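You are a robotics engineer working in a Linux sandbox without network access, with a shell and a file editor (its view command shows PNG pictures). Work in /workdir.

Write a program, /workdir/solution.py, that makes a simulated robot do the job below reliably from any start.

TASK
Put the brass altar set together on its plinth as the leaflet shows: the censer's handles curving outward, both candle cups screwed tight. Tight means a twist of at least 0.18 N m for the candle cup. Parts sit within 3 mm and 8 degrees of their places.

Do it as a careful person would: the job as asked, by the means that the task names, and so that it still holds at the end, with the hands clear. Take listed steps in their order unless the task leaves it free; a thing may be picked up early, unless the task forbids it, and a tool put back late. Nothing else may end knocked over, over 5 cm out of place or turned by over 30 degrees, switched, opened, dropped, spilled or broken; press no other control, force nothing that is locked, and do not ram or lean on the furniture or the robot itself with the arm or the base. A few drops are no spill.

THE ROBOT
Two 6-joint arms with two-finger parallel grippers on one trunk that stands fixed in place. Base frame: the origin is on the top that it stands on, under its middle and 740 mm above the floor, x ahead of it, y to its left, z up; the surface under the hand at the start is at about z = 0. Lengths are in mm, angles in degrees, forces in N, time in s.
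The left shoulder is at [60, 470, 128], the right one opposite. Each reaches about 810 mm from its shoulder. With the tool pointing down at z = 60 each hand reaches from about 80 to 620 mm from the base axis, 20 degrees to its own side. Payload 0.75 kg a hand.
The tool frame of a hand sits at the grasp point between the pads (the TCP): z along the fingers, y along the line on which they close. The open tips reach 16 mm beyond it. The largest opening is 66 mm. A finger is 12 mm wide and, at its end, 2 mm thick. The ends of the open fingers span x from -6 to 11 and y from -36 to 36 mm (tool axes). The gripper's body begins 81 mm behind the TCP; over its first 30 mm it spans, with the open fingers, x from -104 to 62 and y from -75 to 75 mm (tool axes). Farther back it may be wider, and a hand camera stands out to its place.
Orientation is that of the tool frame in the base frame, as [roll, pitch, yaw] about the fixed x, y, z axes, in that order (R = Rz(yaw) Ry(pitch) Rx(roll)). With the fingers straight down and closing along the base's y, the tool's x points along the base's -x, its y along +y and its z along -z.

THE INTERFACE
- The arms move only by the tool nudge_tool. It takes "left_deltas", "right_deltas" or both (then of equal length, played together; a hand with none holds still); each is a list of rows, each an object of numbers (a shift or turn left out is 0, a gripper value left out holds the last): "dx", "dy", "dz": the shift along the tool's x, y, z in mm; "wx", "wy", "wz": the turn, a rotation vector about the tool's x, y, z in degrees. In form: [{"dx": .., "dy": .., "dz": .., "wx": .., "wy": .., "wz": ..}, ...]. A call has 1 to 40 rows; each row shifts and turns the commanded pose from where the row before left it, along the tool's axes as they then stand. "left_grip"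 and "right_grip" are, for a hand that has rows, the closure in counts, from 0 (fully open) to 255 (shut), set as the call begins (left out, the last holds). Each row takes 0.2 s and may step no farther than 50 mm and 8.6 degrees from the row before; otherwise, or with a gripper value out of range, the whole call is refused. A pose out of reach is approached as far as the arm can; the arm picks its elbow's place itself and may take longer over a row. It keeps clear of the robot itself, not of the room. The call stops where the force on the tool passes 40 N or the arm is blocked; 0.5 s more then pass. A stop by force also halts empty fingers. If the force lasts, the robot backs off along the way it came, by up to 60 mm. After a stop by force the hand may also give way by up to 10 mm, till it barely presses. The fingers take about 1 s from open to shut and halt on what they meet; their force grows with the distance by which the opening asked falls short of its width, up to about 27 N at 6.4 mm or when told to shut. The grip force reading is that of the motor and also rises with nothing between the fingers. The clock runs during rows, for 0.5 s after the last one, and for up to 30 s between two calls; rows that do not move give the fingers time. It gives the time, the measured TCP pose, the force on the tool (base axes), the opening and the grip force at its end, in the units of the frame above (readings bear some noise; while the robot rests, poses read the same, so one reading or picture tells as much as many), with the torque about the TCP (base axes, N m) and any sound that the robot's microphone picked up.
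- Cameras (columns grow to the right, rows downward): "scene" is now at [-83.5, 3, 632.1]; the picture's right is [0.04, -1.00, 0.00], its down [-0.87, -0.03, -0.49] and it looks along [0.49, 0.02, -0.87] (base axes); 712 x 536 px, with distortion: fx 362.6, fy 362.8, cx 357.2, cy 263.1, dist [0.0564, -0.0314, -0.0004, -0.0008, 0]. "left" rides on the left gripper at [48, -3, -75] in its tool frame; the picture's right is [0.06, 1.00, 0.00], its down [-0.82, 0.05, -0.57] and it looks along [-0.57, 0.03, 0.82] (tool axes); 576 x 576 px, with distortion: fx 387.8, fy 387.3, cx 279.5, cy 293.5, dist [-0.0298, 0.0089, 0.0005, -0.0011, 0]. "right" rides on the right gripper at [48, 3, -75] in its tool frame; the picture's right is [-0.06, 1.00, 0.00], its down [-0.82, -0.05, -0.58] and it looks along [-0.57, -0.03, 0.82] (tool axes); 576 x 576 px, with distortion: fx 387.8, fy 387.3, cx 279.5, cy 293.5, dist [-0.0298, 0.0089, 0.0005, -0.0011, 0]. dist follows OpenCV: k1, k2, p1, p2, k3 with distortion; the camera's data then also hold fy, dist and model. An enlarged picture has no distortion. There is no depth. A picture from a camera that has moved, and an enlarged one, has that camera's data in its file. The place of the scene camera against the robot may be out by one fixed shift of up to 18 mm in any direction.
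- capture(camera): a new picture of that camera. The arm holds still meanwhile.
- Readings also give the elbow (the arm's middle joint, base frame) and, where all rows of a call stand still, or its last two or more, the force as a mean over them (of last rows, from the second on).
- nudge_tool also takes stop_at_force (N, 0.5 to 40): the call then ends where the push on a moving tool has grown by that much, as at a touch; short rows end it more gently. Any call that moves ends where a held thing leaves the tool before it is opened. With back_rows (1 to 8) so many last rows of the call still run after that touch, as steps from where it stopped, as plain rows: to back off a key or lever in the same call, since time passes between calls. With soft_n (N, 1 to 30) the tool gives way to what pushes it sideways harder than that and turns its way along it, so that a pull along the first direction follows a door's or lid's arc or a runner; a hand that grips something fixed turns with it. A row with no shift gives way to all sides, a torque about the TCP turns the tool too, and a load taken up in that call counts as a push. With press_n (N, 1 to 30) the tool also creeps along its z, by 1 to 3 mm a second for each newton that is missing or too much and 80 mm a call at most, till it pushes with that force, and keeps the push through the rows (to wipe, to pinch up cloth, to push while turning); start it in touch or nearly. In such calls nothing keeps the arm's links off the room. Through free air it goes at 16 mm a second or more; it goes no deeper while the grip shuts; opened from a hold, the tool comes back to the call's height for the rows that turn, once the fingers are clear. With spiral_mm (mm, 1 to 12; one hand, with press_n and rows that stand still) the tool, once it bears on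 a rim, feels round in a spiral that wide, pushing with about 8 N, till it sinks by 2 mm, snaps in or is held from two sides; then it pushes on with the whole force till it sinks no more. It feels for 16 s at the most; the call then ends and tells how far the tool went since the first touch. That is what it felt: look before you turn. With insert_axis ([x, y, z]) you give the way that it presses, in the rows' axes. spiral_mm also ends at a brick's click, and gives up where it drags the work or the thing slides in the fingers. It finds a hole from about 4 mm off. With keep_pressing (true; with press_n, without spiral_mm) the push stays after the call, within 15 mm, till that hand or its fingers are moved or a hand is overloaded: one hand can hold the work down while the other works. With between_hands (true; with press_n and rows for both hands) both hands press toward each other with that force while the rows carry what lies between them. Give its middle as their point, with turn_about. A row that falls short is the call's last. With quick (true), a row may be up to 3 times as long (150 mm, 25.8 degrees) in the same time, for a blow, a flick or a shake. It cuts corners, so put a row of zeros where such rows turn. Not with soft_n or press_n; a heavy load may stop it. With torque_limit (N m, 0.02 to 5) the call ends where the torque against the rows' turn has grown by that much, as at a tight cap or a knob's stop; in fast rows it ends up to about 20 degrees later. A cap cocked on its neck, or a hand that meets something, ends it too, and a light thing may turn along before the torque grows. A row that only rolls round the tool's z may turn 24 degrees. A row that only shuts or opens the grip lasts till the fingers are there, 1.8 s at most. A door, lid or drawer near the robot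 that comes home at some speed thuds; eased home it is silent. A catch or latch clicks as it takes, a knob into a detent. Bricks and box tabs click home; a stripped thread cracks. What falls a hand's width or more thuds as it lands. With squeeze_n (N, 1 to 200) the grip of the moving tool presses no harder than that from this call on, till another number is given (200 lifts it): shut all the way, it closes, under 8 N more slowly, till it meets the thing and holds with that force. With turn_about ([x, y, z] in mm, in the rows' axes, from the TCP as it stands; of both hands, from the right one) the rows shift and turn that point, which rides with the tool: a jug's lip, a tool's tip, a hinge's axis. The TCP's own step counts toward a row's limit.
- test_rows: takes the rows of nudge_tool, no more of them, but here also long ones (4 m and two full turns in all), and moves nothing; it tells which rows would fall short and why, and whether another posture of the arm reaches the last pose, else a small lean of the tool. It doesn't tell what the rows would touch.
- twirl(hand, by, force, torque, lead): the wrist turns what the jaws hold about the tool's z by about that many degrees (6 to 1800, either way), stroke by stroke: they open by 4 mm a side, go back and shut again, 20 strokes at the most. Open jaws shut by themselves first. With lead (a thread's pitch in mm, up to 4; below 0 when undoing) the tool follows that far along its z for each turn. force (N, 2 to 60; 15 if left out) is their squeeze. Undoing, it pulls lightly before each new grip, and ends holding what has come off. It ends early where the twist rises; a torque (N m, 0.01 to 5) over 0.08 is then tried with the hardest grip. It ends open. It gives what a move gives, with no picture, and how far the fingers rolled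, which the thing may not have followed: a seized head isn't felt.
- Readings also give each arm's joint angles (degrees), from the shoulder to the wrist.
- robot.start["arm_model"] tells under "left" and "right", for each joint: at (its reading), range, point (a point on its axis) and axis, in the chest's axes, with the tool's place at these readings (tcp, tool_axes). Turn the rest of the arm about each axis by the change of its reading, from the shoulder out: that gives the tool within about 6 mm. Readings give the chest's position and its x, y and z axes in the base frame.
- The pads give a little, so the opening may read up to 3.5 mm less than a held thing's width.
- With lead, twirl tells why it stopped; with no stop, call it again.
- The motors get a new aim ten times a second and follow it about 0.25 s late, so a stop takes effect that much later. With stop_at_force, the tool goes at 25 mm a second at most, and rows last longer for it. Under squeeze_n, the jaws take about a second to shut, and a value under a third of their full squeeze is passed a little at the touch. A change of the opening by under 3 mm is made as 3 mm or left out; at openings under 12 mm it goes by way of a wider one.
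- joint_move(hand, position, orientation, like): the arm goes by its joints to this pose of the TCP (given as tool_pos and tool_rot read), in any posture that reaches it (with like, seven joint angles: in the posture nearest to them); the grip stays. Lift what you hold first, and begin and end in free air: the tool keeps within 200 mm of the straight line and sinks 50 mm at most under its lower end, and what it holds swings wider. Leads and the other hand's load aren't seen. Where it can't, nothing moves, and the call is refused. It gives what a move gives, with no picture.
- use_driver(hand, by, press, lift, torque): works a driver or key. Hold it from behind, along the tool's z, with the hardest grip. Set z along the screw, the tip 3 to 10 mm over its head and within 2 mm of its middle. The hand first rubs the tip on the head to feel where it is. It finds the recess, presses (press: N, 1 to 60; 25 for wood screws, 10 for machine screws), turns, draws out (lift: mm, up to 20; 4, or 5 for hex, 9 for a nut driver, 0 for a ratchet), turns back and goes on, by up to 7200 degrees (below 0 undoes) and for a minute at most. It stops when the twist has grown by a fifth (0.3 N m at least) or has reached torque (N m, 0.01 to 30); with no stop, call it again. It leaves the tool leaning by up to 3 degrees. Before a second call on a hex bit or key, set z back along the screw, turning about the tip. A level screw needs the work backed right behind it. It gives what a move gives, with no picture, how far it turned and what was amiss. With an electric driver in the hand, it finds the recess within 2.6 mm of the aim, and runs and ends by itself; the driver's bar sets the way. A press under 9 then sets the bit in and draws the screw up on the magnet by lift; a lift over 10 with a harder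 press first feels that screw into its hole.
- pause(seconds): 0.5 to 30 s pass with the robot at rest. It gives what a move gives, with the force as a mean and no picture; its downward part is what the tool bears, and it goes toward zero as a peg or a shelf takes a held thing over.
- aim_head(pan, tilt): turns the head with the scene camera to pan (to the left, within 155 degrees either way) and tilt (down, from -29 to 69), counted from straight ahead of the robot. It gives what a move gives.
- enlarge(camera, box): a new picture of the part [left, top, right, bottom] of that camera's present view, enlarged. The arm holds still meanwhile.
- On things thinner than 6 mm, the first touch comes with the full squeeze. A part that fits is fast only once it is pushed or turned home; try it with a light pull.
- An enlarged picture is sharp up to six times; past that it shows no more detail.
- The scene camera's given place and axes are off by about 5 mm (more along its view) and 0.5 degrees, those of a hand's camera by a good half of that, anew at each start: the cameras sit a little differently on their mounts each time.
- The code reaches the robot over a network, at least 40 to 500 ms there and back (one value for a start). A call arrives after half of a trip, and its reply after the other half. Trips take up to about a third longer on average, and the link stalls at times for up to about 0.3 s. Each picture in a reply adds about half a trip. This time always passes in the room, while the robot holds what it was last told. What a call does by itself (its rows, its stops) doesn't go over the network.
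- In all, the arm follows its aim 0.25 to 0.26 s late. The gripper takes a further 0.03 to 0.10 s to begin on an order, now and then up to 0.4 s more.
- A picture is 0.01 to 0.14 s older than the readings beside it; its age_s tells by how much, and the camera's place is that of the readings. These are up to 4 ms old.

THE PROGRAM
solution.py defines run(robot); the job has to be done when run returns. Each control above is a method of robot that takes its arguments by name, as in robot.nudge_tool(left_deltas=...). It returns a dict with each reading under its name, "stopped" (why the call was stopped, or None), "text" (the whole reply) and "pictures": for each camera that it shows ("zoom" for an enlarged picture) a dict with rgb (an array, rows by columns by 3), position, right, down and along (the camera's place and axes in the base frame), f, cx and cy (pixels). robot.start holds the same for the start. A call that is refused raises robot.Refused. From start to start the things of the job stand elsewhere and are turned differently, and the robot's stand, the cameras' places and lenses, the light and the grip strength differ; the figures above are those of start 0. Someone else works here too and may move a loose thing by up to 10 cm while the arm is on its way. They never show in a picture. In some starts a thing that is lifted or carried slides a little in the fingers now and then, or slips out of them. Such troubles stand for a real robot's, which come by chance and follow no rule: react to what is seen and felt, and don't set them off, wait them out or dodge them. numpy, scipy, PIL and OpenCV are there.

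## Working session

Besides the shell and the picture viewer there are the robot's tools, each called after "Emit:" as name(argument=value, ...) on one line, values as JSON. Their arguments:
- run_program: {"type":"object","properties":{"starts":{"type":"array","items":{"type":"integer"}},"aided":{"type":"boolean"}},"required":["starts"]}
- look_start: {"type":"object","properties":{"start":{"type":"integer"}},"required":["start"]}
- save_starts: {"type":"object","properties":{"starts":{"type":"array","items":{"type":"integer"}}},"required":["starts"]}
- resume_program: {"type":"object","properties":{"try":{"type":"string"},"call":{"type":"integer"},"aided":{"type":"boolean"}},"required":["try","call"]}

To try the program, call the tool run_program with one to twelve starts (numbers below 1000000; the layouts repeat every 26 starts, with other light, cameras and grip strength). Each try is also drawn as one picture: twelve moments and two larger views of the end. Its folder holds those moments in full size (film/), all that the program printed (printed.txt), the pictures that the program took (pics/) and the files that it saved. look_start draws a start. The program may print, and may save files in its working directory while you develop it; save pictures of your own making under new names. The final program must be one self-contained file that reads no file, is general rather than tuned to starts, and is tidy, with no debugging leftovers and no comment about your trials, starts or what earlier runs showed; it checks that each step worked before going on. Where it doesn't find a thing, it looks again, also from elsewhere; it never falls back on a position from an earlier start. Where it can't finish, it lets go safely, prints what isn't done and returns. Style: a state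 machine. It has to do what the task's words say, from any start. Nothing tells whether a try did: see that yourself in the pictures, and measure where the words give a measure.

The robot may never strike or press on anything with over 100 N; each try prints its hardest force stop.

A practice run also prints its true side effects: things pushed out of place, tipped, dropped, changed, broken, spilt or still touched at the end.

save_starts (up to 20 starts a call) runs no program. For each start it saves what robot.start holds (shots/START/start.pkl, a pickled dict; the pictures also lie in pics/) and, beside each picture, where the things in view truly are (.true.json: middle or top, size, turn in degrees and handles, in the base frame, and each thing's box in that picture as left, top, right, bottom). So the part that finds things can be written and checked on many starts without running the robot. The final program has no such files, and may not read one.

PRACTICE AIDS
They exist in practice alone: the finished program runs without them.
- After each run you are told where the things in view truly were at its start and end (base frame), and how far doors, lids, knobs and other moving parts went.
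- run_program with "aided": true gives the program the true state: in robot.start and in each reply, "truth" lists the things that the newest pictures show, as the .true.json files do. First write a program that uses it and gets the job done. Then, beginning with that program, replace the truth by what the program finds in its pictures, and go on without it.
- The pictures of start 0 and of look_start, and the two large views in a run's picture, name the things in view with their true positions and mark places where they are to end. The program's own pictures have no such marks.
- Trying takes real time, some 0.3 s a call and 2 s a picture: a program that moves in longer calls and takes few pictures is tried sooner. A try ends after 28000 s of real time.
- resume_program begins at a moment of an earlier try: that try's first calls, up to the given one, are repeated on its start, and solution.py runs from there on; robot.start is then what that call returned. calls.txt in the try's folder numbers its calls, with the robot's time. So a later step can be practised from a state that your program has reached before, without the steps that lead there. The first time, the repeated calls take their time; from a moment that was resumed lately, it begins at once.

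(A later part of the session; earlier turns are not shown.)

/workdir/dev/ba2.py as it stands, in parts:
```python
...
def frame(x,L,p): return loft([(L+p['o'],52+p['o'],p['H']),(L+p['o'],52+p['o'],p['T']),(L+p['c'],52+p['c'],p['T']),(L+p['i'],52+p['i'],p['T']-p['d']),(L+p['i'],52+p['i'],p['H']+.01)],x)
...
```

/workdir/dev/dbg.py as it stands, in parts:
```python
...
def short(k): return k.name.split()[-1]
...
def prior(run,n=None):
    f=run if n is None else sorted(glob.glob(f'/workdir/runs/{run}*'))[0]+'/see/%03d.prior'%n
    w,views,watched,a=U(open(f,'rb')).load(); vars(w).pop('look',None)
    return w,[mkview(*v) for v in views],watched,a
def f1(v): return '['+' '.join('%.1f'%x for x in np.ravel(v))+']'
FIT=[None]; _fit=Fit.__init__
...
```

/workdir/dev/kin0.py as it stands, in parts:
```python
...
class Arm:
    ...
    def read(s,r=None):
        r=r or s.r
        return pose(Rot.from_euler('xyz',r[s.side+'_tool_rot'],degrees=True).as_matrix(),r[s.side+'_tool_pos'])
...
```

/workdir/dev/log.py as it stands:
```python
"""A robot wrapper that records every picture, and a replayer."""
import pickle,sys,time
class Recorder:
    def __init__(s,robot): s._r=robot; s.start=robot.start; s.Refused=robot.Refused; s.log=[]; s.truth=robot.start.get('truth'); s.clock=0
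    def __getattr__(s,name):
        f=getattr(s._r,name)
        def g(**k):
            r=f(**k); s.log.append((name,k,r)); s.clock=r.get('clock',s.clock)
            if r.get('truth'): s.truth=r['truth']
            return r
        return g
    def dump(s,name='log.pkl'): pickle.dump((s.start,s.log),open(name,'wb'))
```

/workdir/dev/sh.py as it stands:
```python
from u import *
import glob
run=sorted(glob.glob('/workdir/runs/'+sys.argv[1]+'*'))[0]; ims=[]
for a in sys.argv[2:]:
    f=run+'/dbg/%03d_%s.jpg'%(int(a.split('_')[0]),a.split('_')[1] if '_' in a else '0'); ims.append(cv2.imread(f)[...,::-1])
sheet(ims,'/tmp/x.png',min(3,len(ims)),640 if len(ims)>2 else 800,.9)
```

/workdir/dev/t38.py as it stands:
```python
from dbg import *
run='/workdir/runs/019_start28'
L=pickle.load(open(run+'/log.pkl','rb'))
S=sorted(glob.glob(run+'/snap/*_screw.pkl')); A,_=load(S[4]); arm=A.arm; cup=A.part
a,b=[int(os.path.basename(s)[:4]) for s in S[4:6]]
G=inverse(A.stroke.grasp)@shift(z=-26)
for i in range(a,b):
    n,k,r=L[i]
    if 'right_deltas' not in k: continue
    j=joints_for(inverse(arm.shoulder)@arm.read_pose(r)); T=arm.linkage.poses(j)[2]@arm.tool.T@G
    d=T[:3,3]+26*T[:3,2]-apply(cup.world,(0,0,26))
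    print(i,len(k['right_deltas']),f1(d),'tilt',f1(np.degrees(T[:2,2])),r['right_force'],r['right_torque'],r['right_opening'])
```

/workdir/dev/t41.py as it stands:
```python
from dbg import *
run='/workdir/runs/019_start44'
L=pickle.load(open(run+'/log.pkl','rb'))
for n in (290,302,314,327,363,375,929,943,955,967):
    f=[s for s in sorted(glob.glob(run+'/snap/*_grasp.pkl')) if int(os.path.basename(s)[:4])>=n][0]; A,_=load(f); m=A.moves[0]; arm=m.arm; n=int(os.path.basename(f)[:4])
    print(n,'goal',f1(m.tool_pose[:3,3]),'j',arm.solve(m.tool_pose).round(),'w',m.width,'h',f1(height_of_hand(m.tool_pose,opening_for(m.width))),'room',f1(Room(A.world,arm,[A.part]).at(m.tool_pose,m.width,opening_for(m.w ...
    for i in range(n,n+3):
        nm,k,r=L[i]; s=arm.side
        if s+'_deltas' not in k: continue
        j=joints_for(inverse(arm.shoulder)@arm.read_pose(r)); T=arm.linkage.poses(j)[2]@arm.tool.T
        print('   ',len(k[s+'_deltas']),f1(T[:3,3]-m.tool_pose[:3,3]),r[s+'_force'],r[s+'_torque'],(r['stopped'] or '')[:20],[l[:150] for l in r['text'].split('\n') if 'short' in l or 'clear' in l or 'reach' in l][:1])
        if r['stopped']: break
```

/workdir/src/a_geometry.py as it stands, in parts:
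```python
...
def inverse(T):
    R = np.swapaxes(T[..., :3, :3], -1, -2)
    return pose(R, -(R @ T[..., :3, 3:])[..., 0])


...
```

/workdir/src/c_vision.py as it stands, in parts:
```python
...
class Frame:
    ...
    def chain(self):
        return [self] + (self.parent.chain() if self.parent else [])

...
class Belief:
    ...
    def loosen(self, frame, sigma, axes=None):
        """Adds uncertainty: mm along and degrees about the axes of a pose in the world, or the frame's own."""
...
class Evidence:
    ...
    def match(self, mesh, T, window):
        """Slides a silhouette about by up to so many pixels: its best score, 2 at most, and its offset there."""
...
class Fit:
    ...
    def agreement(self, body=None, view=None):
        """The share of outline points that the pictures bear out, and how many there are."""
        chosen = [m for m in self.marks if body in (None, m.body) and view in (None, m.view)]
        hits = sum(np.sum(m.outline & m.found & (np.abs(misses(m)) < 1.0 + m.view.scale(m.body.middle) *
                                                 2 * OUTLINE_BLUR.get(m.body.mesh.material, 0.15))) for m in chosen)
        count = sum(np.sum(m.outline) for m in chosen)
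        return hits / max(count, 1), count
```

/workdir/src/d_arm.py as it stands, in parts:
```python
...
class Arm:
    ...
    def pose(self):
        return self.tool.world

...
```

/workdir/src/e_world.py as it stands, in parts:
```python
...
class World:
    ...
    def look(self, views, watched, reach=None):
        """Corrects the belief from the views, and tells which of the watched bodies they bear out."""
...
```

```bash
cd /workdir && python dev/t38.py | head -40; grep -n "screw\|twist\|offset\|stroke\|Trouble" runs/019_start28/trace.txt | sed -n '/reach_for_cup/,$p' | head -5; grep -n "reach_for_cup" runs/019_start28/trace.txt | head
```

```text
680 2 [0.8 -1.9 0.5] tilt [-0.4 0.0] [22.2, 18.4, 6.0] [-0.14, 0.23, 0.14] 40.3
681 2 [-0.9 -1.3 1.2] tilt [-0.1 -0.2] [14.1, 12.5, 2.9] [-0.19, 0.12, 0.11] 40.3
682 2 [-0.7 -0.7 -5.5] tilt [-0.1 -0.1] [-6.1, -4.9, -0.5] [0.07, -0.01, -0.01] 40.3
683 1 [-1.1 -1.1 -5.6] tilt [0.0 0.0] [-11.2, -10.3, 0.0] [0.13, -0.1, -0.07] 25.8
684 2 [-0.5 -0.8 -5.6] tilt [0.2 0.2] [23.9, 20.7, 4.4] [-0.07, 0.32, 0.16] 25.8
685 2 [-0.7 -0.8 -5.5] tilt [0.2 0.1] [23.9, 21.0, 2.9] [-0.05, 0.24, 0.14] 25.8
686 2 [-0.3 -0.8 -5.6] tilt [0.3 0.1] [22.2, 21.1, 2.8] [-0.06, 0.32, 0.14] 25.8
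687 3 [-0.3 -0.8 -5.3] tilt [0.3 0.1] [21.9, 19.4, 1.9] [-0.04, 0.3, 0.13] 25.8
688 3 [-0.3 -0.8 -5.4] tilt [0.2 0.5] [21.0, 17.4, 2.4] [-0.08, 0.28, 0.12] 25.8
689 3 [-0.2 -0.4 -5.3] tilt [0.4 0.6] [18.3, 16.9, 2.3] [-0.07, 0.37, 0.13] 25.8
690 3 [-0.6 -0.6 -5.1] tilt [0.4 0.5] [10.3, 10.8, 0.3] [0.14, 0.08, 0.06] 25.8
691 3 [-0.8 -0.6 -5.3] tilt [0.4 0.3] [14.8, 15.4, -0.1] [-0.04, 0.24, 0.13] 25.8
692 3 [-0.9 -0.8 -5.3] tilt [0.4 0.2] [15.6, 17.7, 1.9] [-0.15, 0.36, 0.09] 25.8
693 3 [-0.9 -0.7 -5.0] tilt [0.5 0.3] [0.8, 0.9, -5.8] [0.14, 0.13, 0.03] 25.8
694 3 [-1.7 -2.3 -0.6] tilt [0.6 0.3] [4.0, 4.3, -6.9] [-0.04, 0.18, 0.02] 25.8
695 3 [-0.6 -1.1 -0.0] tilt [0.2 0.2] [-8.8, -12.4, -1.7] [0.16, 0.09, 0.07] 25.8
696 3 [-0.5 -0.8 0.1] tilt [0.2 0.0] [-8.7, -12.5, -2.3] [0.04, -0.09, 0.08] 25.8
697 3 [-0.4 -0.7 0.0] tilt [0.3 -0.1] [-6.4, -9.7, -1.2] [0.04, -0.08, 0.1] 25.8
698 3 [-0.7 -0.1 -0.2] tilt [0.2 0.1] [-11.6, -16.8, -5.7] [0.4, -0.13, 0.08] 25.8
699 3 [-0.9 0.0 -0.4] tilt [0.6 -0.1] [-13.0, -18.2, -6.1] [0.39, -0.15, 0.12] 25.8
700 3 [-1.6 0.0 -0.6] tilt [0.4 -0.3] [-13.7, -20.1, -6.0] [0.42, -0.16, 0.13] 25.5
701 3 [-2.3 0.0 -1.0] tilt [0.2 -0.4] [-14.3, -21.2, -6.7] [0.41, -0.19, 0.11] 25.5
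702 1 [-2.0 -0.3 -2.3] tilt [0.5 0.2] [-8.5, -11.8, -2.6] [0.07, 0.05, 0.03] 40.6
703 23 [0.2 -2.4 -1.1] tilt [0.3 0.0] [-19.2, -16.7, -7.0] [0.09, -0.25, -0.12] 40.6
441:Trouble in 'reach_for_cup': neither hand can turn the cup
447:Trouble in 'reach_for_cup': neither hand can turn the cup
453:Trouble in 'reach_for_cup': neither hand can turn the cup
459:Trouble in 'reach_for_cup': neither hand can turn the cup
465:Trouble in 'reach_for_cup': neither hand can turn the cup
375:[568 821s 821r] reach_for_cup 
440:[861 1192s 1598r] reach_for_cup 
441:Trouble in 'reach_for_cup': neither hand can turn the cup
446:[863 1194s 1601r] reach_for_cup 
447:Trouble in 'reach_for_cup': neither hand can turn the cup
452:[865 1196s 1603r] reach_for_cup 
453:Trouble in 'reach_for_cup': neither hand can turn the cup
458:[867 1198s 1605r] reach_for_cup 
459:Trouble in 'reach_for_cup': neither hand can turn the cup
464:[869 1199s 1608r] reach_for_cup 
```

```bash
cd /workdir && sed -n '/^\[28[0-9] /,/^\[39[0-9] /p' runs/019_start44/trace.txt | cut -c1-170 | head -90; python dev/t41.py | cut -c1-220 | head -30
```

```text
[284 506s 444r] choose 
[284 506s 445r] reach take:r0 offe:r60 rece:l31 seat:l10 second handle
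   look 53 s3.3 handle:66/98 
[290 528s 457r] grasp 
Trouble in 'grasp': the right arm was stopped: stopped in row 7 (right hand): the force on the tool passed its limit at 45 N (the readings are from after the stop); the c
[292 534s 459r] recover 
   forget handle [124.2 -266.7 5.8]
[294 538s 461r] survey 
   look 54 s3.0 plinth:86 foot:69 bowl:85 lid:85 handle:92 NOT foot stand
   found handle q0.93 [124.1 -266.5 5.8] tilt 90
[298 549s 468r] choose 
[298 549s 469r] reach take:r10 offe:r40 rece:l60 seat:l0 second handle
   look 55 s3.4 handle:89/97 
[302 558s 475r] grasp 
Trouble in 'grasp': the right arm was stopped: stopped in row 7 (right hand): the force on the tool passed its limit at 49 N (the readings are from after the stop); the c
[304 564s 477r] recover 
   forget handle [123.3 -265.7 5.9]
[306 568s 479r] survey 
   look 56 s2.0 plinth:82 foot:66 bowl:80 lid:90 handle:91 NOT foot stand
   found handle q0.93 [123.9 -266.4 5.8] tilt 90
[310 574s 485r] choose 
[310 574s 486r] reach take:r0 offe:r60 rece:l31 seat:l10 second handle
   look 57 s2.2 handle:90/99 
[314 587s 494r] grasp 
Trouble in 'grasp': the right arm was stopped: stopped in row 2 (right hand): the force on the tool passed its limit at 40 N (the readings are from after the stop); the c
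[317 594s 497r] recover 
   forget handle [124.1 -266.5 5.9]
[319 598s 499r] survey 
   look 58 s1.4 plinth:85 foot:55 foot:66 bowl:77 lid:90 handle:100 NOT stand
   found handle q0.93 [124.0 -266.3 5.8] tilt 90
[323 609s 507r] choose 
[323 609s 508r] reach take:r10 offe:r40 rece:l60 seat:l0 second handle
   look 59 s2.0 handle:95/97 
[327 618s 514r] grasp 
Trouble in 'grasp': the right arm was stopped: stopped in row 7 (right hand): the force on the tool passed its limit at 48 N (the readings are from after the stop); the c
[329 623s 516r] recover 
   forget handle [123.5 -265.9 5.9]
[331 628s 517r] survey 
   look 60 s1.0 plinth:84 foot:51 foot:65 bowl:72 lid:95 handle:100 NOT stand
   found handle q0.93 [123.9 -266.2 5.8] tilt 90
[335 634s 523r] choose 
[335 634s 526r] reach take:r0 offe:r60 rece:l31 seat:l10 second handle
   look 61 s1.6 handle:90/99 
[339 648s 534r] grasp 
Trouble in 'grasp': the right arm was stopped: stopped in row 7 (right hand): the force on the tool passed its limit at 45 N (the readings are from after the stop); the c
[341 654s 536r] recover 
   forget handle [124.0 -266.3 5.9]
[343 658s 538r] survey 
   look 62 s0.7 plinth:83 foot:51 foot:52 bowl:72 lid:95 handle:100 NOT stand
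   found handle q0.93 [124.0 -266.2 5.8] tilt 90
[347 669s 545r] choose 
[347 669s 549r] reach take:r10 offe:r40 rece:l60 seat:l0 second handle
   look 63 s1.1 handle:82/100 
[351 681s 556r] grasp 
Trouble in 'grasp': the right arm was stopped: stopped in row 7 (right hand): the force on the tool passed its limit at 43 N (the readings are from after the stop); the c
[353 686s 558r] recover 
   forget handle [123.8 -266.2 5.9]
[355 690s 559r] survey 
   look 64 s0.7 plinth:84 foot:55 foot:56 bowl:81 lid:95 handle:100 NOT stand
   found handle q0.93 [124.0 -266.2 5.8] tilt 90
[359 697s 565r] choose 
[359 697s 569r] reach take:r40 offe:r64 rece:l66 seat:l10 second handle
   look 65 s5.0 handle:62/99 
[363 710s 575r] grasp 
Trouble in 'grasp': the right arm was stopped: stopped in row 7 (right hand): the force on the tool passed its limit at 45 N (the readings are from after the stop); the c
[365 715s 577r] recover 
   forget handle [122.9 -264.7 5.9]
[367 720s 579r] survey 
   look 66 s0.6 plinth:84 foot:51 foot:52 bowl:76 lid:95 handle:100 NOT stand
   found handle q0.93 [123.8 -265.9 5.8] tilt 90
[371 728s 585r] choose 
[371 728s 590r] reach take:r0 set :r0 take:r0 offe:r60 rece:l31 seat:l10 second handle
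   look 67 s1.2 handle:78/85 
[375 740s 596r] grasp 
      shut 10.8 of 10.8 force 32.7
   look 68 s3.6 handle:91 
[380 749s 602r] decide 
[380 749s 605r] set_down set :r8 take:r0 offe:r60 rece:l31 seat:l10 second handle
   look 69 s1.5 handle:91 
      push [0.6 0.2 -5.6] miss [-2.0 0.4 -0.3] F [3.9 19.6 -1.9]
      push [2.0 -0.4 -3.5] miss [-0.7 -0.6 -2.6] F [-1.2 -2.7 2.2]
      push [0.7 0.6 -4.2] miss [-0.8 -0.3 -3.1] F [1.1 2.9 2.7]
      push [0.8 0.3 -4.0] miss [-0.7 -0.3 -1.1] F [-0.3 1.3 4.6]
      push [0.7 0.3 -1.2] miss [-0.5 -0.5 -0.3] F [-2.2 -4.5 7.2]
   look 70 s1.4 handle:99 
[390 773s 623r] choose 
290 goal [138.5 -269.3 17.9] j [ 69.  -9. 147.   1.  43. 123.] w 11.5 h [1.8 85.7] room [1.8 30.0]
    4 [-0.3 0.6 28.7] [1.1, -0.8, 7.3] [-0.29, 0.13, 0.03]  []
    7 [0.0 0.8 5.0] [-0.6, -1.1, 7.0] [0.35, -0.18, -0.04] stopped in row 7 (ri []
302 goal [135.9 -266.0 18.2] j [ 63. -11. 149.  15.  38. -75.] w 11.5 h [1.1 74.5] room [1.1 30.0]
    4 [3.4 -4.1 28.7] [1.7, -1.2, 6.6] [-0.31, 0.18, 0.11]  []
    7 [1.3 -0.0 5.3] [2.2, 0.2, 8.7] [0.05, -0.14, -0.09] stopped in row 7 (ri []
314 goal [138.4 -269.1 18.0] j [ 69.  -9. 147.   1.  43. 123.] w 11.5 h [1.9 85.7] room [1.9 30.0]
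    4 [0.8 0.1 29.3] [0.3, -0.4, 6.0] [-0.32, 0.09, 0.06]  []
    7 [0.7 0.3 3.5] [0.6, -10.4, 36.5] [-0.16, 0.67, 0.04]  []
    2 [0.5 0.2 3.6] [1.3, -0.1, 7.8] [0.27, 0.22, 0.0] stopped in row 2 (ri []
327 goal [136.2 -266.1 18.2] j [ 63. -11. 149.  15.  39. -75.] w 11.5 h [1.0 74.4] room [1.0 30.0]
    4 [3.0 -3.8 27.4] [1.8, -1.0, 6.4] [-0.28, 0.12, 0.12]  []
    7 [1.2 -0.0 4.4] [0.6, -2.0, 10.4] [0.17, -0.37, -0.14] stopped in row 7 (ri []
363 goal [144.2 -272.1 15.1] j [ 33.   4. 147.  47.  58.  33.] w 11.5 h [1.1 7.2] room [1.1 7.2]
    4 [16.0 -11.5 21.1] [1.8, -0.5, 6.3] [0.01, 0.27, 0.16]  []
    7 [4.4 -2.6 4.4] [-1.0, -2.2, 2.9] [0.03, -0.26, -0.19] stopped in row 7 (ri []
375 goal [110.6 -246.2 19.2] j [ 79.  -7. 144.   1.  44. -91.] w 10.8 h [3.2 87.3] room [3.2 30.0]
    4 [-0.5 -0.4 28.4] [1.9, -1.1, 6.0] [-0.36, 0.07, -0.01]  []
    7 [-0.2 0.1 2.3] [-1.3, -2.4, 21.4] [-0.17, -0.07, 0.0]  []
    1 [-0.5 0.3 2.2] [-0.3, -0.4, 22.8] [-0.41, -0.16, -0.06]  []
929 goal [72.3 341.3 23.7] j [-79. -12. 150.  -6.  60. -60.] w 26.6 h [2.7 67.4] room [2.7 20.1]
    4 [4.0 -7.9 27.3] [1.9, -0.8, 6.0] [0.3, -0.01, -0.1]  []
    7 [3.0 -5.4 19.8] [1.3, -0.3, 6.8] [0.34, 0.01, -0.06]  ["left hand out of reach, approached as far as the arm can: row 3 (row 3: the arm would meet the robot's body; short by 5.0 mm and 0.0 degrees)"]
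    7 [2.2 -4.3 23.0] [1.3, -3.5, 4.0] [0.32, 0.05, -0.05]  ["left hand out of reach, approached as far as the arm can: row 6 (row 6: the arm would meet the robot's body; short by 3.0 mm and 0.0 degrees)"]
943 goal [67.6 342.8 24.9] j [-81. -13. 150.  -7.  61. 119.] w 26.6 h [2.5 68.7] room [2.5 18.0]
    3 [5.2 -8.0 25.3] [0.7, -0.8, 5.5] [0.31, 0.0, -0.06]  []
    7 [5.1 -7.7 25.1] [1.0, -1.5, 5.1] [0.29, -0.01, -0.07]  ["left hand out of reach, approached as far as the arm can: row 1 (row 1: the arm would meet the robot's body; short by 5.0 mm and 0.0 degrees)"]
955 goal [72.4 341.3 23.7] j [-79. -12. 150.  -6.  60. -60.] w 26.6 h [2.7 67.5] room [2.7 20.0]
    3 [3.1 -7.4 24.3] [-0.9, -1.5, 6.4] [0.32, -0.01, -0.09]  []
    7 [1.9 -5.1 19.2] [-0.1, -1.3, 6.9] [0.34, 0.04, -0.02]  ["left hand out of reach, approached as far as the arm can: row 2 (row 2: the arm would meet the robot's body; short by 4.0 mm and 0.0 degrees)"]
```

```bash
cd /workdir && cat > dev/t42.py <<'E'
from dbg import *
for n in (53,55,57,61,63,67):
    w,views,watched,a=prior('019_start44',n); arm=w.arms[1]; part=watched[0]
    T0=arm.pose.copy(); rel0=inverse(arm.pose)@part.world
    w.belief.loosen(arm.tool,(5,5,5,1,1,1))
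    import io,contextlib
    ok=w.look(views,watched); f=FIT[0]
    print(n,'tool moved',f1(arm.pose[:3,3]-T0[:3,3]),'%.1f'%gap(arm.pose,T0)[1],'part z',f1(part.middle),[round(f.agreement(part,v)[0],2) for v in views],'cam',f1(arm.camera.T[:3,3]),'err',f1(arm.linkage.errors))
E
python dev/t42.py; cat runs/019_start44/printed.txt | head -5 | cut -c1-300; ls runs/019_start44
```

```text
53 tool moved [0.1 -2.0 -8.4] 1.1 part z [123.9 -266.8 5.8] [np.float64(0.84), np.float64(0.99)] cam [46.2 2.9 -76.1] err [0.4 1.2 -0.3 -0.5 -1.7 1.0 5.8 1.1 3.3 -0.1 -0.4 4.2 -6.5 2.0 0.0 0.2]
55 tool moved [0.6 -2.3 -3.1] 1.3 part z [124.0 -266.6 5.8] [np.float64(0.97), np.float64(0.99)] cam [46.2 2.9 -76.1] err [0.4 1.0 -0.2 -0.5 -1.5 1.0 5.9 1.0 2.9 -0.1 -0.4 3.7 -5.1 2.0 0.1 0.4]
57 tool moved [-0.4 -2.4 -5.4] 2.3 part z [123.8 -266.4 5.8] [np.float64(0.96), np.float64(0.98)] cam [46.2 2.9 -76.1] err [0.4 0.8 -0.0 -0.5 -1.6 1.1 6.1 0.9 2.5 -0.1 -0.3 4.0 -4.4 2.2 0.2 0.4]
61 tool moved [-0.1 -1.9 -5.1] 1.1 part z [123.8 -266.3 5.8] [np.float64(0.85), np.float64(0.99)] cam [46.2 2.9 -76.1] err [0.4 0.7 0.1 -0.5 -1.5 1.1 6.2 0.8 2.2 -0.2 -0.3 3.9 -3.7 2.3 0.2 0.4]
63 tool moved [0.3 -1.3 -1.6] 1.3 part z [123.9 -266.3 5.8] [np.float64(0.96), np.float64(0.99)] cam [46.2 2.9 -76.1] err [0.4 0.7 0.1 -0.4 -1.5 1.1 6.2 0.8 2.2 -0.2 -0.3 3.8 -3.5 2.3 0.2 0.5]
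67 tool moved [-4.6 -0.0 -3.4] 3.6 part z [124.0 -266.0 5.8] [np.float64(0.91), np.float64(0.91)] cam [46.2 2.9 -76.1] err [0.5 0.6 0.0 -0.5 -1.5 1.1 6.0 0.6 0.5 -0.2 -0.3 3.7 -3.1 2.0 0.1 -0.8]
125:reach; !290:grasp:the right arm was stopped: stopped in row 7 (right hand): the force on; !302:grasp:the right arm was stopped: stopped in row 7 (right hand): the force on; !314:grasp:the right arm was stopped: stopped in row 2 (right hand): the force on; !327:grasp:the right arm was stopped: st
The altar set is together.
calls.txt
dbg
film
film.png
log.pkl
pics
printed.txt
see
snap
solution.py
trace.txt
```

```bash
cd /workdir && python dev/sh.py 019_start44 53_0 61_0 67_0 68_0
```

```text
(no output)
```

View /tmp/x.png

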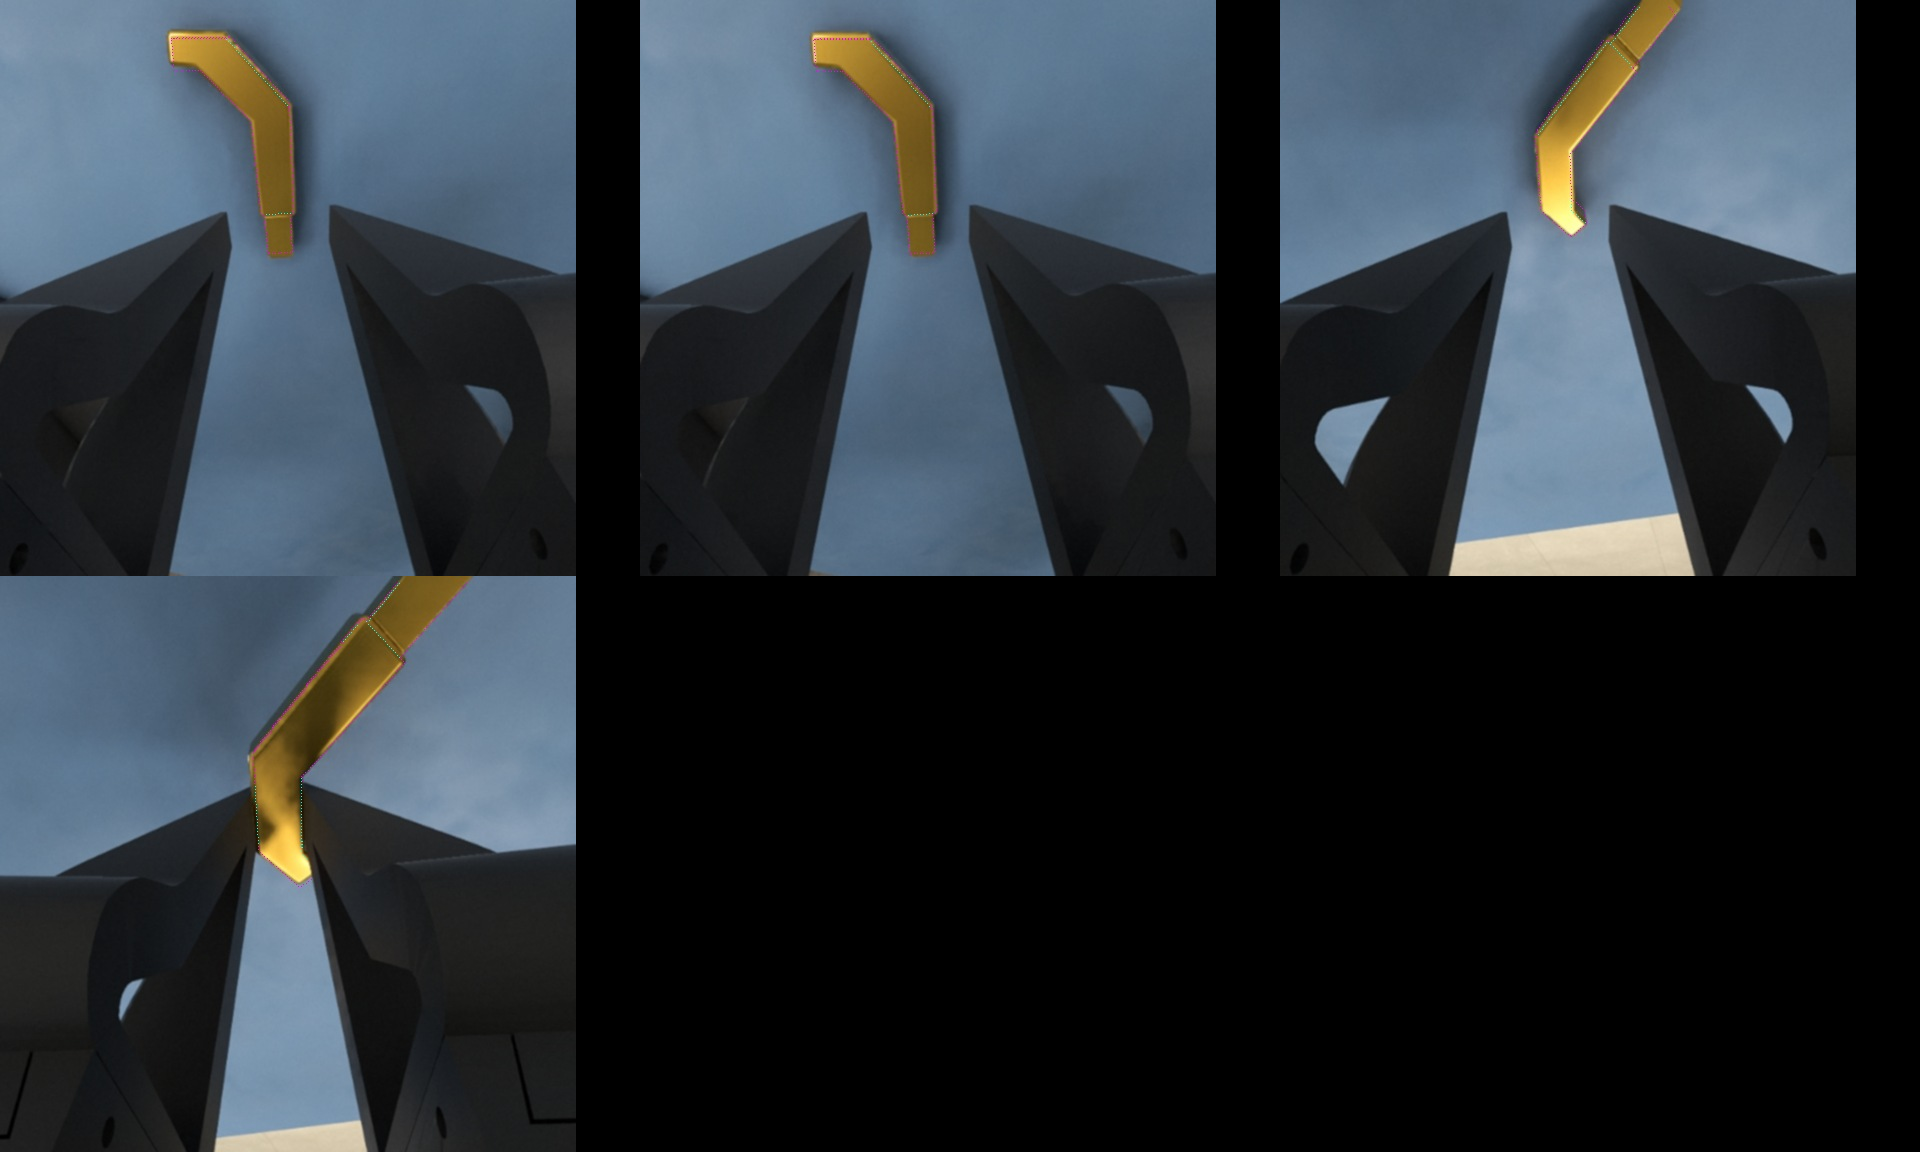

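```bash
cd /workdir && cat > dev/t43.py <<'E'
from dbg import *
import re,io,contextlib
for run in sys.argv[1:]:
    lines=open(f'/workdir/runs/{run}/trace.txt').read().split('\n'); out=[]
    for i,l in enumerate(lines):
        if re.match(r'\[.*\] reach ',l):
            m=next((re.match(r'   look (\d+)',x) for x in lines[i+1:i+2]),None)
            if not m: continue
            n=int(m[1]); w,views,watched,a=prior(run,n); part=watched[0]; arm=[a for a in w.arms if a.camera is views[0].frame or a.camera in views[0].frame.chain()][0]
            T0=arm.pose.copy(); w.belief.loosen(arm.tool,(3,3,4,.3,.3,.3))
            with contextlib.redirect_stdout(io.StringIO()): ok=w.look(views,watched)
            if ok: out.append('%s%s%.0f:%.1f'%(arm.side[0].upper(),short(part.kind)[:4],np.hypot(*(T0[:2,3]-arm.shoulder[:2,3])),(arm.pose-T0)[2,3]))
    print(run,' '.join(out)); print('    ',*[f1(a.linkage.errors[[1,2,4,6,7,8,11,12,15]])+f1(a.camera.T[:3,3]) for a in w.arms])
E
(python dev/t43.py 018_start0 018_start1 018_start3 018_start5 019_start28 > /tmp/a.txt &  python dev/t43.py 019_start30 019_start37 019_start42 019_start44 019_start46 > /tmp/b.txt; wait); cat /tmp/a.txt /tmp/b.txt
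```

```text
018_start0 Lfoot489:1.2 Rfoot338:-2.6 Lstan191:-1.2 Lbowl423:-0.1 Llid364:-0.8 Rhand389:0.4 Rhand586:1.1 Lstem472:1.0 Rstem455:0.1 Ldish199:-1.0 Rdish266:0.2 Lcup337:-0.4 Rcup441:0.7
     [0.3 -0.6 3.4 4.1 1.9 -3.1 1.8 0.3 -0.5][44.2 -3.2 -73.6] [0.2 -1.0 -0.2 1.5 -2.9 -3.6 3.1 1.6 0.5][47.9 0.7 -70.4]
018_start1 Lfoot365:-0.2 Rfoot413:0.9 Lstan340:-2.0 Lbowl478:-0.6 Llid478:-0.5 Rhand442:2.0 Lhand467:-0.7 Lstem273:-0.1 Lstem300:-0.8 Ldish273:-0.4 Rdish291:10.3 Rcup410:-2.1 Lcup172:-1.1
     [-0.3 -0.2 -2.0 0.1 5.3 -1.4 2.2 0.9 0.4][45.0 -3.4 -74.2] [0.2 0.1 0.9 5.1 -2.7 -0.4 3.0 0.9 0.6][43.3 1.9 -71.9]
018_start3 Lfoot192:-3.2 Rfoot425:-0.5 Lstan268:0.2 Lbowl354:-0.1 Llid407:-0.4 Rhand488:0.8 Rhand591:5.4 Lstem420:0.4 Rstem410:-0.1 Ldish211:-0.4 Rdish484:4.2 Rcup380:-2.6 Lcup275:-1.4
     [0.1 -0.5 1.2 4.0 1.7 -3.9 1.6 0.7 -0.7][50.7 -1.6 -79.8] [0.0 -0.1 1.3 3.2 -3.5 -2.1 3.7 1.2 1.3][46.9 2.1 -68.7]
018_start5 Lhand595:-0.0 Lfoot370:-1.9 Rfoot340:-1.7 Lstan351:-0.1 Lbowl434:-0.6 Llid363:-2.7 Rhand538:0.1 Rhand583:2.2 Lstem175:0.3 Rstem485:-0.0 Ldish234:5.2 Rdish353:3.6 Rcup421:-3.1 Lcup538:0.2
     [0.8 -0.8 -0.6 0.3 1.2 -0.9 2.2 0.2 1.0][45.6 -2.0 -73.4] [0.0 -0.6 -1.3 1.2 -0.6 -0.7 3.1 0.5 1.2][42.8 0.4 -74.5]
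019_start28 Lhand622:1.0 Lfoot287:-2.6 Rfoot407:-0.8 Lstan279:0.3 Lbowl494:-0.1 Llid392:-1.3 Rhand557:1.6 Rhand596:1.7 Lstem338:0.1 Rstem409:-0.0 Ldish199:-0.4 Rdish231:-0.8 Rcup293:-1.1
     [0.5 -0.2 0.0 4.0 -0.4 -2.3 2.2 0.8 -0.2][46.9 -4.0 -72.8] [0.3 -0.3 0.2 2.5 -1.8 -1.5 2.8 0.7 2.1][45.5 3.3 -74.8]
019_start30 Lfoot434:-0.5 Rfoot376:-1.7 Lstan330:-0.5 Lbowl448:-0.1 Llid449:-0.5 Rhand581:3.0 Rhand416:3.3 Rhand382:-2.4 Lstem417:-0.0 Rstem471:-0.1 Ldish205:1.1 Rdish645:-1.3 Lcup278:-1.1 Rcup410:-2.7
     [0.2 0.2 -1.3 4.8 2.4 -3.1 2.3 0.7 -0.0][48.5 -4.2 -76.9] [-0.3 -0.0 -1.7 3.1 0.5 -1.9 4.2 -0.1 -0.1][45.1 2.2 -71.6]
019_start37 Lfoot273:-1.7 Rfoot567:-0.4 Lstan217:-0.4 Lbowl451:0.0 Llid197:-0.5 Rhand588:1.6 Rhand427:-0.4 Lhand503:1.2 Lstem379:-0.6 Rstem368:-1.5 Ldish496:-1.7 Rdish393:-1.4 Rcup328:-1.8 Lcup302:-0.4
     [-0.2 0.0 -2.2 -0.1 3.7 -3.3 2.6 0.8 -0.9][49.4 -0.9 -79.3] [0.0 -0.8 4.1 2.8 -1.6 -1.0 2.0 0.1 0.8][50.9 0.9 -81.2]
019_start42 Lfoot309:-0.4 Rfoot501:0.2 Rfoot495:-0.5 Lstan329:5.2 Lbowl503:-0.2 Llid457:-0.1 Rhand369:0.9 Rhand609:2.2 Rhand609:1.4 Rhand612:1.3 Lhand345:0.4 Lstem464:1.3 Rstem455:0.1 Ldish176:-0.0 Rdish260:-1.6 Rcup286:-0.5 Lcup318:-0.1
     [0.5 -0.0 0.2 7.4 1.8 -3.0 2.4 0.6 -1.0][47.6 -3.3 -76.5] [0.2 -0.3 -1.5 0.3 2.3 -0.6 2.5 2.2 1.0][46.1 2.4 -79.0]
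019_start44 Rfoot291:8.7 Rfoot295:6.0 Lfoot159:-5.3 Lstan227:0.3 Lbowl396:-0.7 Llid343:-1.2 Rhand463:-2.6 Rhand216:-8.8 Rhand213:-2.6 Rhand215:-6.0 Rhand213:-1.5 Rhand216:-5.4 Rhand213:-0.7 Rhand210:0.2 Rhand228:6.7 Rhand521:-0.2 Lstem313:1.0 Rstem425:-1.4 Ldish305:0.2 Rdish335:1.6 Rcup380:-3.7 Lcup141:-0.8 Lcup140:-0.0 Lcup142:-0.9 Lcup146:-0.6 Lcup323:-0.9
     [0.2 -0.3 1.9 4.7 2.5 -2.3 3.1 1.4 0.9][48.2 -3.4 -73.7] [0.5 -0.0 -1.3 5.5 -0.6 1.6 2.8 -2.2 0.1][46.2 2.8 -76.0]
019_start46 Lfoot171:0.2 Rfoot443:0.1 Lstan324:1.1 Rbowl351:-1.8 Llid502:-0.9 Rhand568:1.3 Rhand482:5.1 Rhand495:0.7 Lstem256:0.5 Rstem365:-0.5 Ldish388:-0.5 Rdish381:-0.7 Rcup598:-1.4 Lcup352:-0.7
     [-0.0 -0.9 -2.0 -1.4 0.9 -3.2 2.0 0.9 -0.2][51.6 -5.3 -81.6] [-0.1 -0.5 -1.1 -0.6 -0.0 -1.7 2.7 0.9 1.2][46.4 3.9 -76.5]
```

```bash
cd /workdir && cat > dev/t44.py <<'E'
from dbg import *
run,side=sys.argv[1],int(sys.argv[2])
lines={int(l.split()[1]):l.strip() for l in open(f'/workdir/runs/{run}/trace.txt') if l.startswith('   look')}
last=None
for n in range(1,int(sys.argv[3])):
    w,views,watched,a=prior(run,n); arm=w.arms[side]; e=arm.linkage.errors; s=np.sqrt(np.diag(w.belief.covariance))[w.belief.slots[arm.linkage]]
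    if last is not None and np.abs(e-last).max()>0.4: print(lines[n-1][:110],'\n     ',f1(e),'sd',f1(s[[1,2,8,11,12]]))
    last=e
E
python dev/t44.py 019_start44 1 54
```

```text
look 8 s1.7 block:100 bowl:84 lid:82 handle:88 NOT plinth stand foot 
      [-0.3 0.9 -1.4 -1.2 -0.7 -0.1 0.2 0.4 0.2 -0.1 -0.0 0.2 0.5 -0.1 -0.0 -0.0] sd [1.0 1.2 2.4 2.4 2.4]
look 9 s5.6 plinth:96 bowl:90 stand:96 handle:68 NOT block lid 
      [-1.1 0.4 -1.9 0.2 -1.2 -0.9 0.5 -1.8 0.5 -1.4 -0.1 0.6 -0.4 -0.7 -0.8 -0.3] sd [0.8 1.0 2.3 2.3 2.4]
look 10 s7.4 plinth:74 bowl:74 stand:75 lid:55 foot:86 handle:93 NOT cup stem 
      [-0.2 1.8 -3.0 -0.4 0.3 0.2 2.3 -2.2 -3.0 -0.1 -0.0 1.3 -0.3 -0.6 -1.6 0.8] sd [0.7 0.8 2.0 2.2 2.4]
look 12 s7.4 foot:63/79 
      [0.7 2.7 -3.1 -0.6 -0.1 2.0 6.5 -2.1 -1.4 0.1 -0.5 1.8 -9.3 1.6 1.3 -0.9] sd [0.5 0.7 1.9 1.7 1.3]
look 15 s6.5 foot:94/96/81 plinth:90/99/98 
      [0.6 2.2 -2.3 -0.6 -0.4 1.7 6.4 -0.3 0.9 0.0 -0.5 1.7 -7.5 1.8 0.6 -0.7] sd [0.4 0.4 1.7 1.0 1.1]
look 16 s4.8 foot:93/98/88 plinth:88/100/98 
      [0.6 2.2 -2.5 -0.5 -0.1 1.7 6.6 0.1 0.5 0.1 -0.6 1.3 -8.4 1.7 0.8 -0.2] sd [0.4 0.4 1.6 1.0 1.1]
look 17 s4.9 foot:93/53/84 plinth:95/94/75 
      [0.7 2.2 -2.4 -0.5 -0.3 1.7 6.6 -0.1 1.0 -0.0 -0.6 1.3 -7.8 1.8 0.7 -0.5] sd [0.4 0.4 1.6 0.9 1.0]
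look 18 s8.1 foot:92/97/92 plinth:85/100/75 
      [0.6 1.9 -1.0 -0.6 -1.5 1.6 6.3 0.9 4.7 -0.1 -0.5 2.6 -7.4 1.9 0.1 -1.2] sd [0.3 0.4 1.4 0.9 0.9]
look 19 s5.1 foot:100/99 
      [0.6 1.8 -0.9 -0.6 -1.5 1.5 6.4 -0.2 5.1 -0.1 -0.4 2.6 -7.3 1.9 0.0 -1.2] sd [0.3 0.4 1.4 0.9 0.9]
look 21 s5.6 foot:97/95/93 plinth:96/100/97 
      [0.4 1.6 -0.5 -0.6 -1.7 1.3 6.2 1.2 4.9 -0.1 -0.4 4.0 -8.0 2.1 -0.0 -0.5] sd [0.2 0.3 1.4 0.8 0.8]
look 44 s3.4 handle:80/100 
      [0.2 1.5 -0.3 -0.4 -1.7 0.9 5.8 1.4 2.8 0.0 -0.4 4.8 -7.3 2.1 0.5 -0.3] sd [0.2 0.3 1.2 0.7 0.7]
look 47 s3.4 handle:77/89 
      [0.3 1.4 -0.3 -0.5 -1.7 1.0 5.6 1.5 3.2 0.0 -0.4 4.8 -7.1 2.0 0.1 0.2] sd [0.2 0.2 1.1 0.7 0.7]
```

```bash
cd /workdir && sed -n '1,75p' runs/019_start44/trace.txt | cut -c1-150; python dev/sh.py 019_start44 8_0 9_0 10_0 12_0 11_0 7_0
```

```text
[0 0s 0r] begin 
   look 1 s0.6 finger:69 finger:100 
   look 2 s3.1 finger:98 finger:93 
   look 3 s0.8 finger:88 finger:100 
   look 4 s0.3 finger:100 finger:96 
[12 21s 14r] survey 
   found plinth q0.98 [372.1 121.5 15.1] tilt 0
   found block q0.94 [379.1 -177.3 12.0] tilt 0
   found bowl q0.89 [211.3 106.7 36.1] tilt 0
   found foot q0.85 [20.4 -177.0 54.5] tilt 1
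   found dish q0.91 [-36.2 187.6 8.2] tilt 0
   found stand q0.97 [195.8 274.3 19.0] tilt 1
   found lid q0.81 [419.4 471.8 30.3] tilt 1
   found foot q0.93 [215.5 490.6 54.6] tilt 1
   found dish q0.96 [350.9 -295.0 8.2] tilt 1
   found handle q0.93 [132.5 -263.7 5.8] tilt 90
   found cup q0.82 [88.1 347.0 12.9] tilt 76
   found handle q0.92 [240.4 -49.0 5.8] tilt 90
   found stem q0.88 [75.5 159.5 28.0] tilt 1
   found cup q0.93 [285.3 -174.4 13.0] tilt 76
   found stem q0.88 [148.5 -53.3 28.0] tilt 1
[29 24s 37r] calibrate 
   look 5 s3.8 block:100 stand:100 lid:92 NOT plinth bowl dish handle cup
[31 44s 42r] calibrate 
   look 6 s5.8 plinth:53 block:93 bowl:61 stand:93 dish:88 handle:75 handle:75 cup:52 stem:100 NOT foot
[33 50s 46r] calibrate 
   look 7 s5.4 plinth:97 bowl:91 stand:95 NOT lid
[35 58s 50r] calibrate 
   look 8 s1.7 block:100 bowl:84 lid:82 handle:88 NOT plinth stand foot
[38 71s 57r] calibrate 
   look 9 s5.6 plinth:96 bowl:90 stand:96 handle:68 NOT block lid
[40 76s 61r] calibrate 
   look 10 s7.4 plinth:74 bowl:74 stand:75 lid:55 foot:86 handle:93 NOT cup stem
   forget leaflet [576.9 83.1 132.5]
[42 83s 65r] survey 
   look 11 s4.2 plinth:88 
[45 91s 69r] choose 
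[45 91s 82r] reach take:r9 seat:r10 first foot
   look 12 s7.4 foot:63/79 
[49 106s 89r] choose 
[49 106s 94r] reach take:r9 seat:r10 first foot
   look 13 s2.5 foot:59/69 
[54 115s 101r] grasp 
      shut 5.3 of 6 force 32.8
   look 14 s1.7 foot:63 
[59 126s 107r] decide 
[59 126s 107r] carry seat:r6 first foot
[60 136s 112r] align 
   look 15 s6.5 foot:94/96/81 plinth:90/99/98 
      offset [4.5 1.3 23.9 -0.0 -3.5 0.6]
   look 16 s4.8 foot:93/98/88 plinth:88/100/98 
      offset [-0.4 -0.3 11.8 0.1 -0.5 -0.5]
[72 149s 126r] insert 
      push [0.0 0.5 -4.0] miss [0.4 -0.5 0.4] F [2.0 2.1 2.9]
      push [-0.4 0.5 -4.0] miss [-0.4 0.1 0.3] F [1.5 2.6 4.1]
      push [0.4 -0.1 -2.6] miss [-0.3 0.3 2.3] F [-7.3 -9.5 -0.9]
      push [0.3 -0.3 -3.3] miss [0.4 1.1 3.1] F [2.7 3.0 8.1]
   look 17 s4.9 foot:93/53/84 plinth:95/94/75 
      offset [0.4 -0.1 0.3 -0.3 0.6 0.5]
[79 155s 134r] release 
   look 18 s8.1 foot:92/97/92 plinth:85/100/75 
      offset [0.7 -0.2 0.2 -0.2 0.2 0.2]
[84 164s 141r] choose 
[84 164s 141r] reach take:l9 seat:l9 second foot
   look 19 s5.1 foot:100/99 
[90 180s 150r] grasp 
      shut 5.3 of 6 force 33.4
   look 20 s0.5 foot:99 
[97 194s 157r] decide 
[97 194s 157r] carry seat:l9 second foot
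[98 200s 161r] align 
   look 21 s5.6 foot:97/95/93 plinth:96/100/97 
      offset [1.1 1.0 10.6 -0.2 -0.2 -2.9]
   look 22 s2.7 foot:99/92/93 plinth:100/100/98 
      offset [0.4 0.0 11.7 0.1 0.1 -0.0]
```

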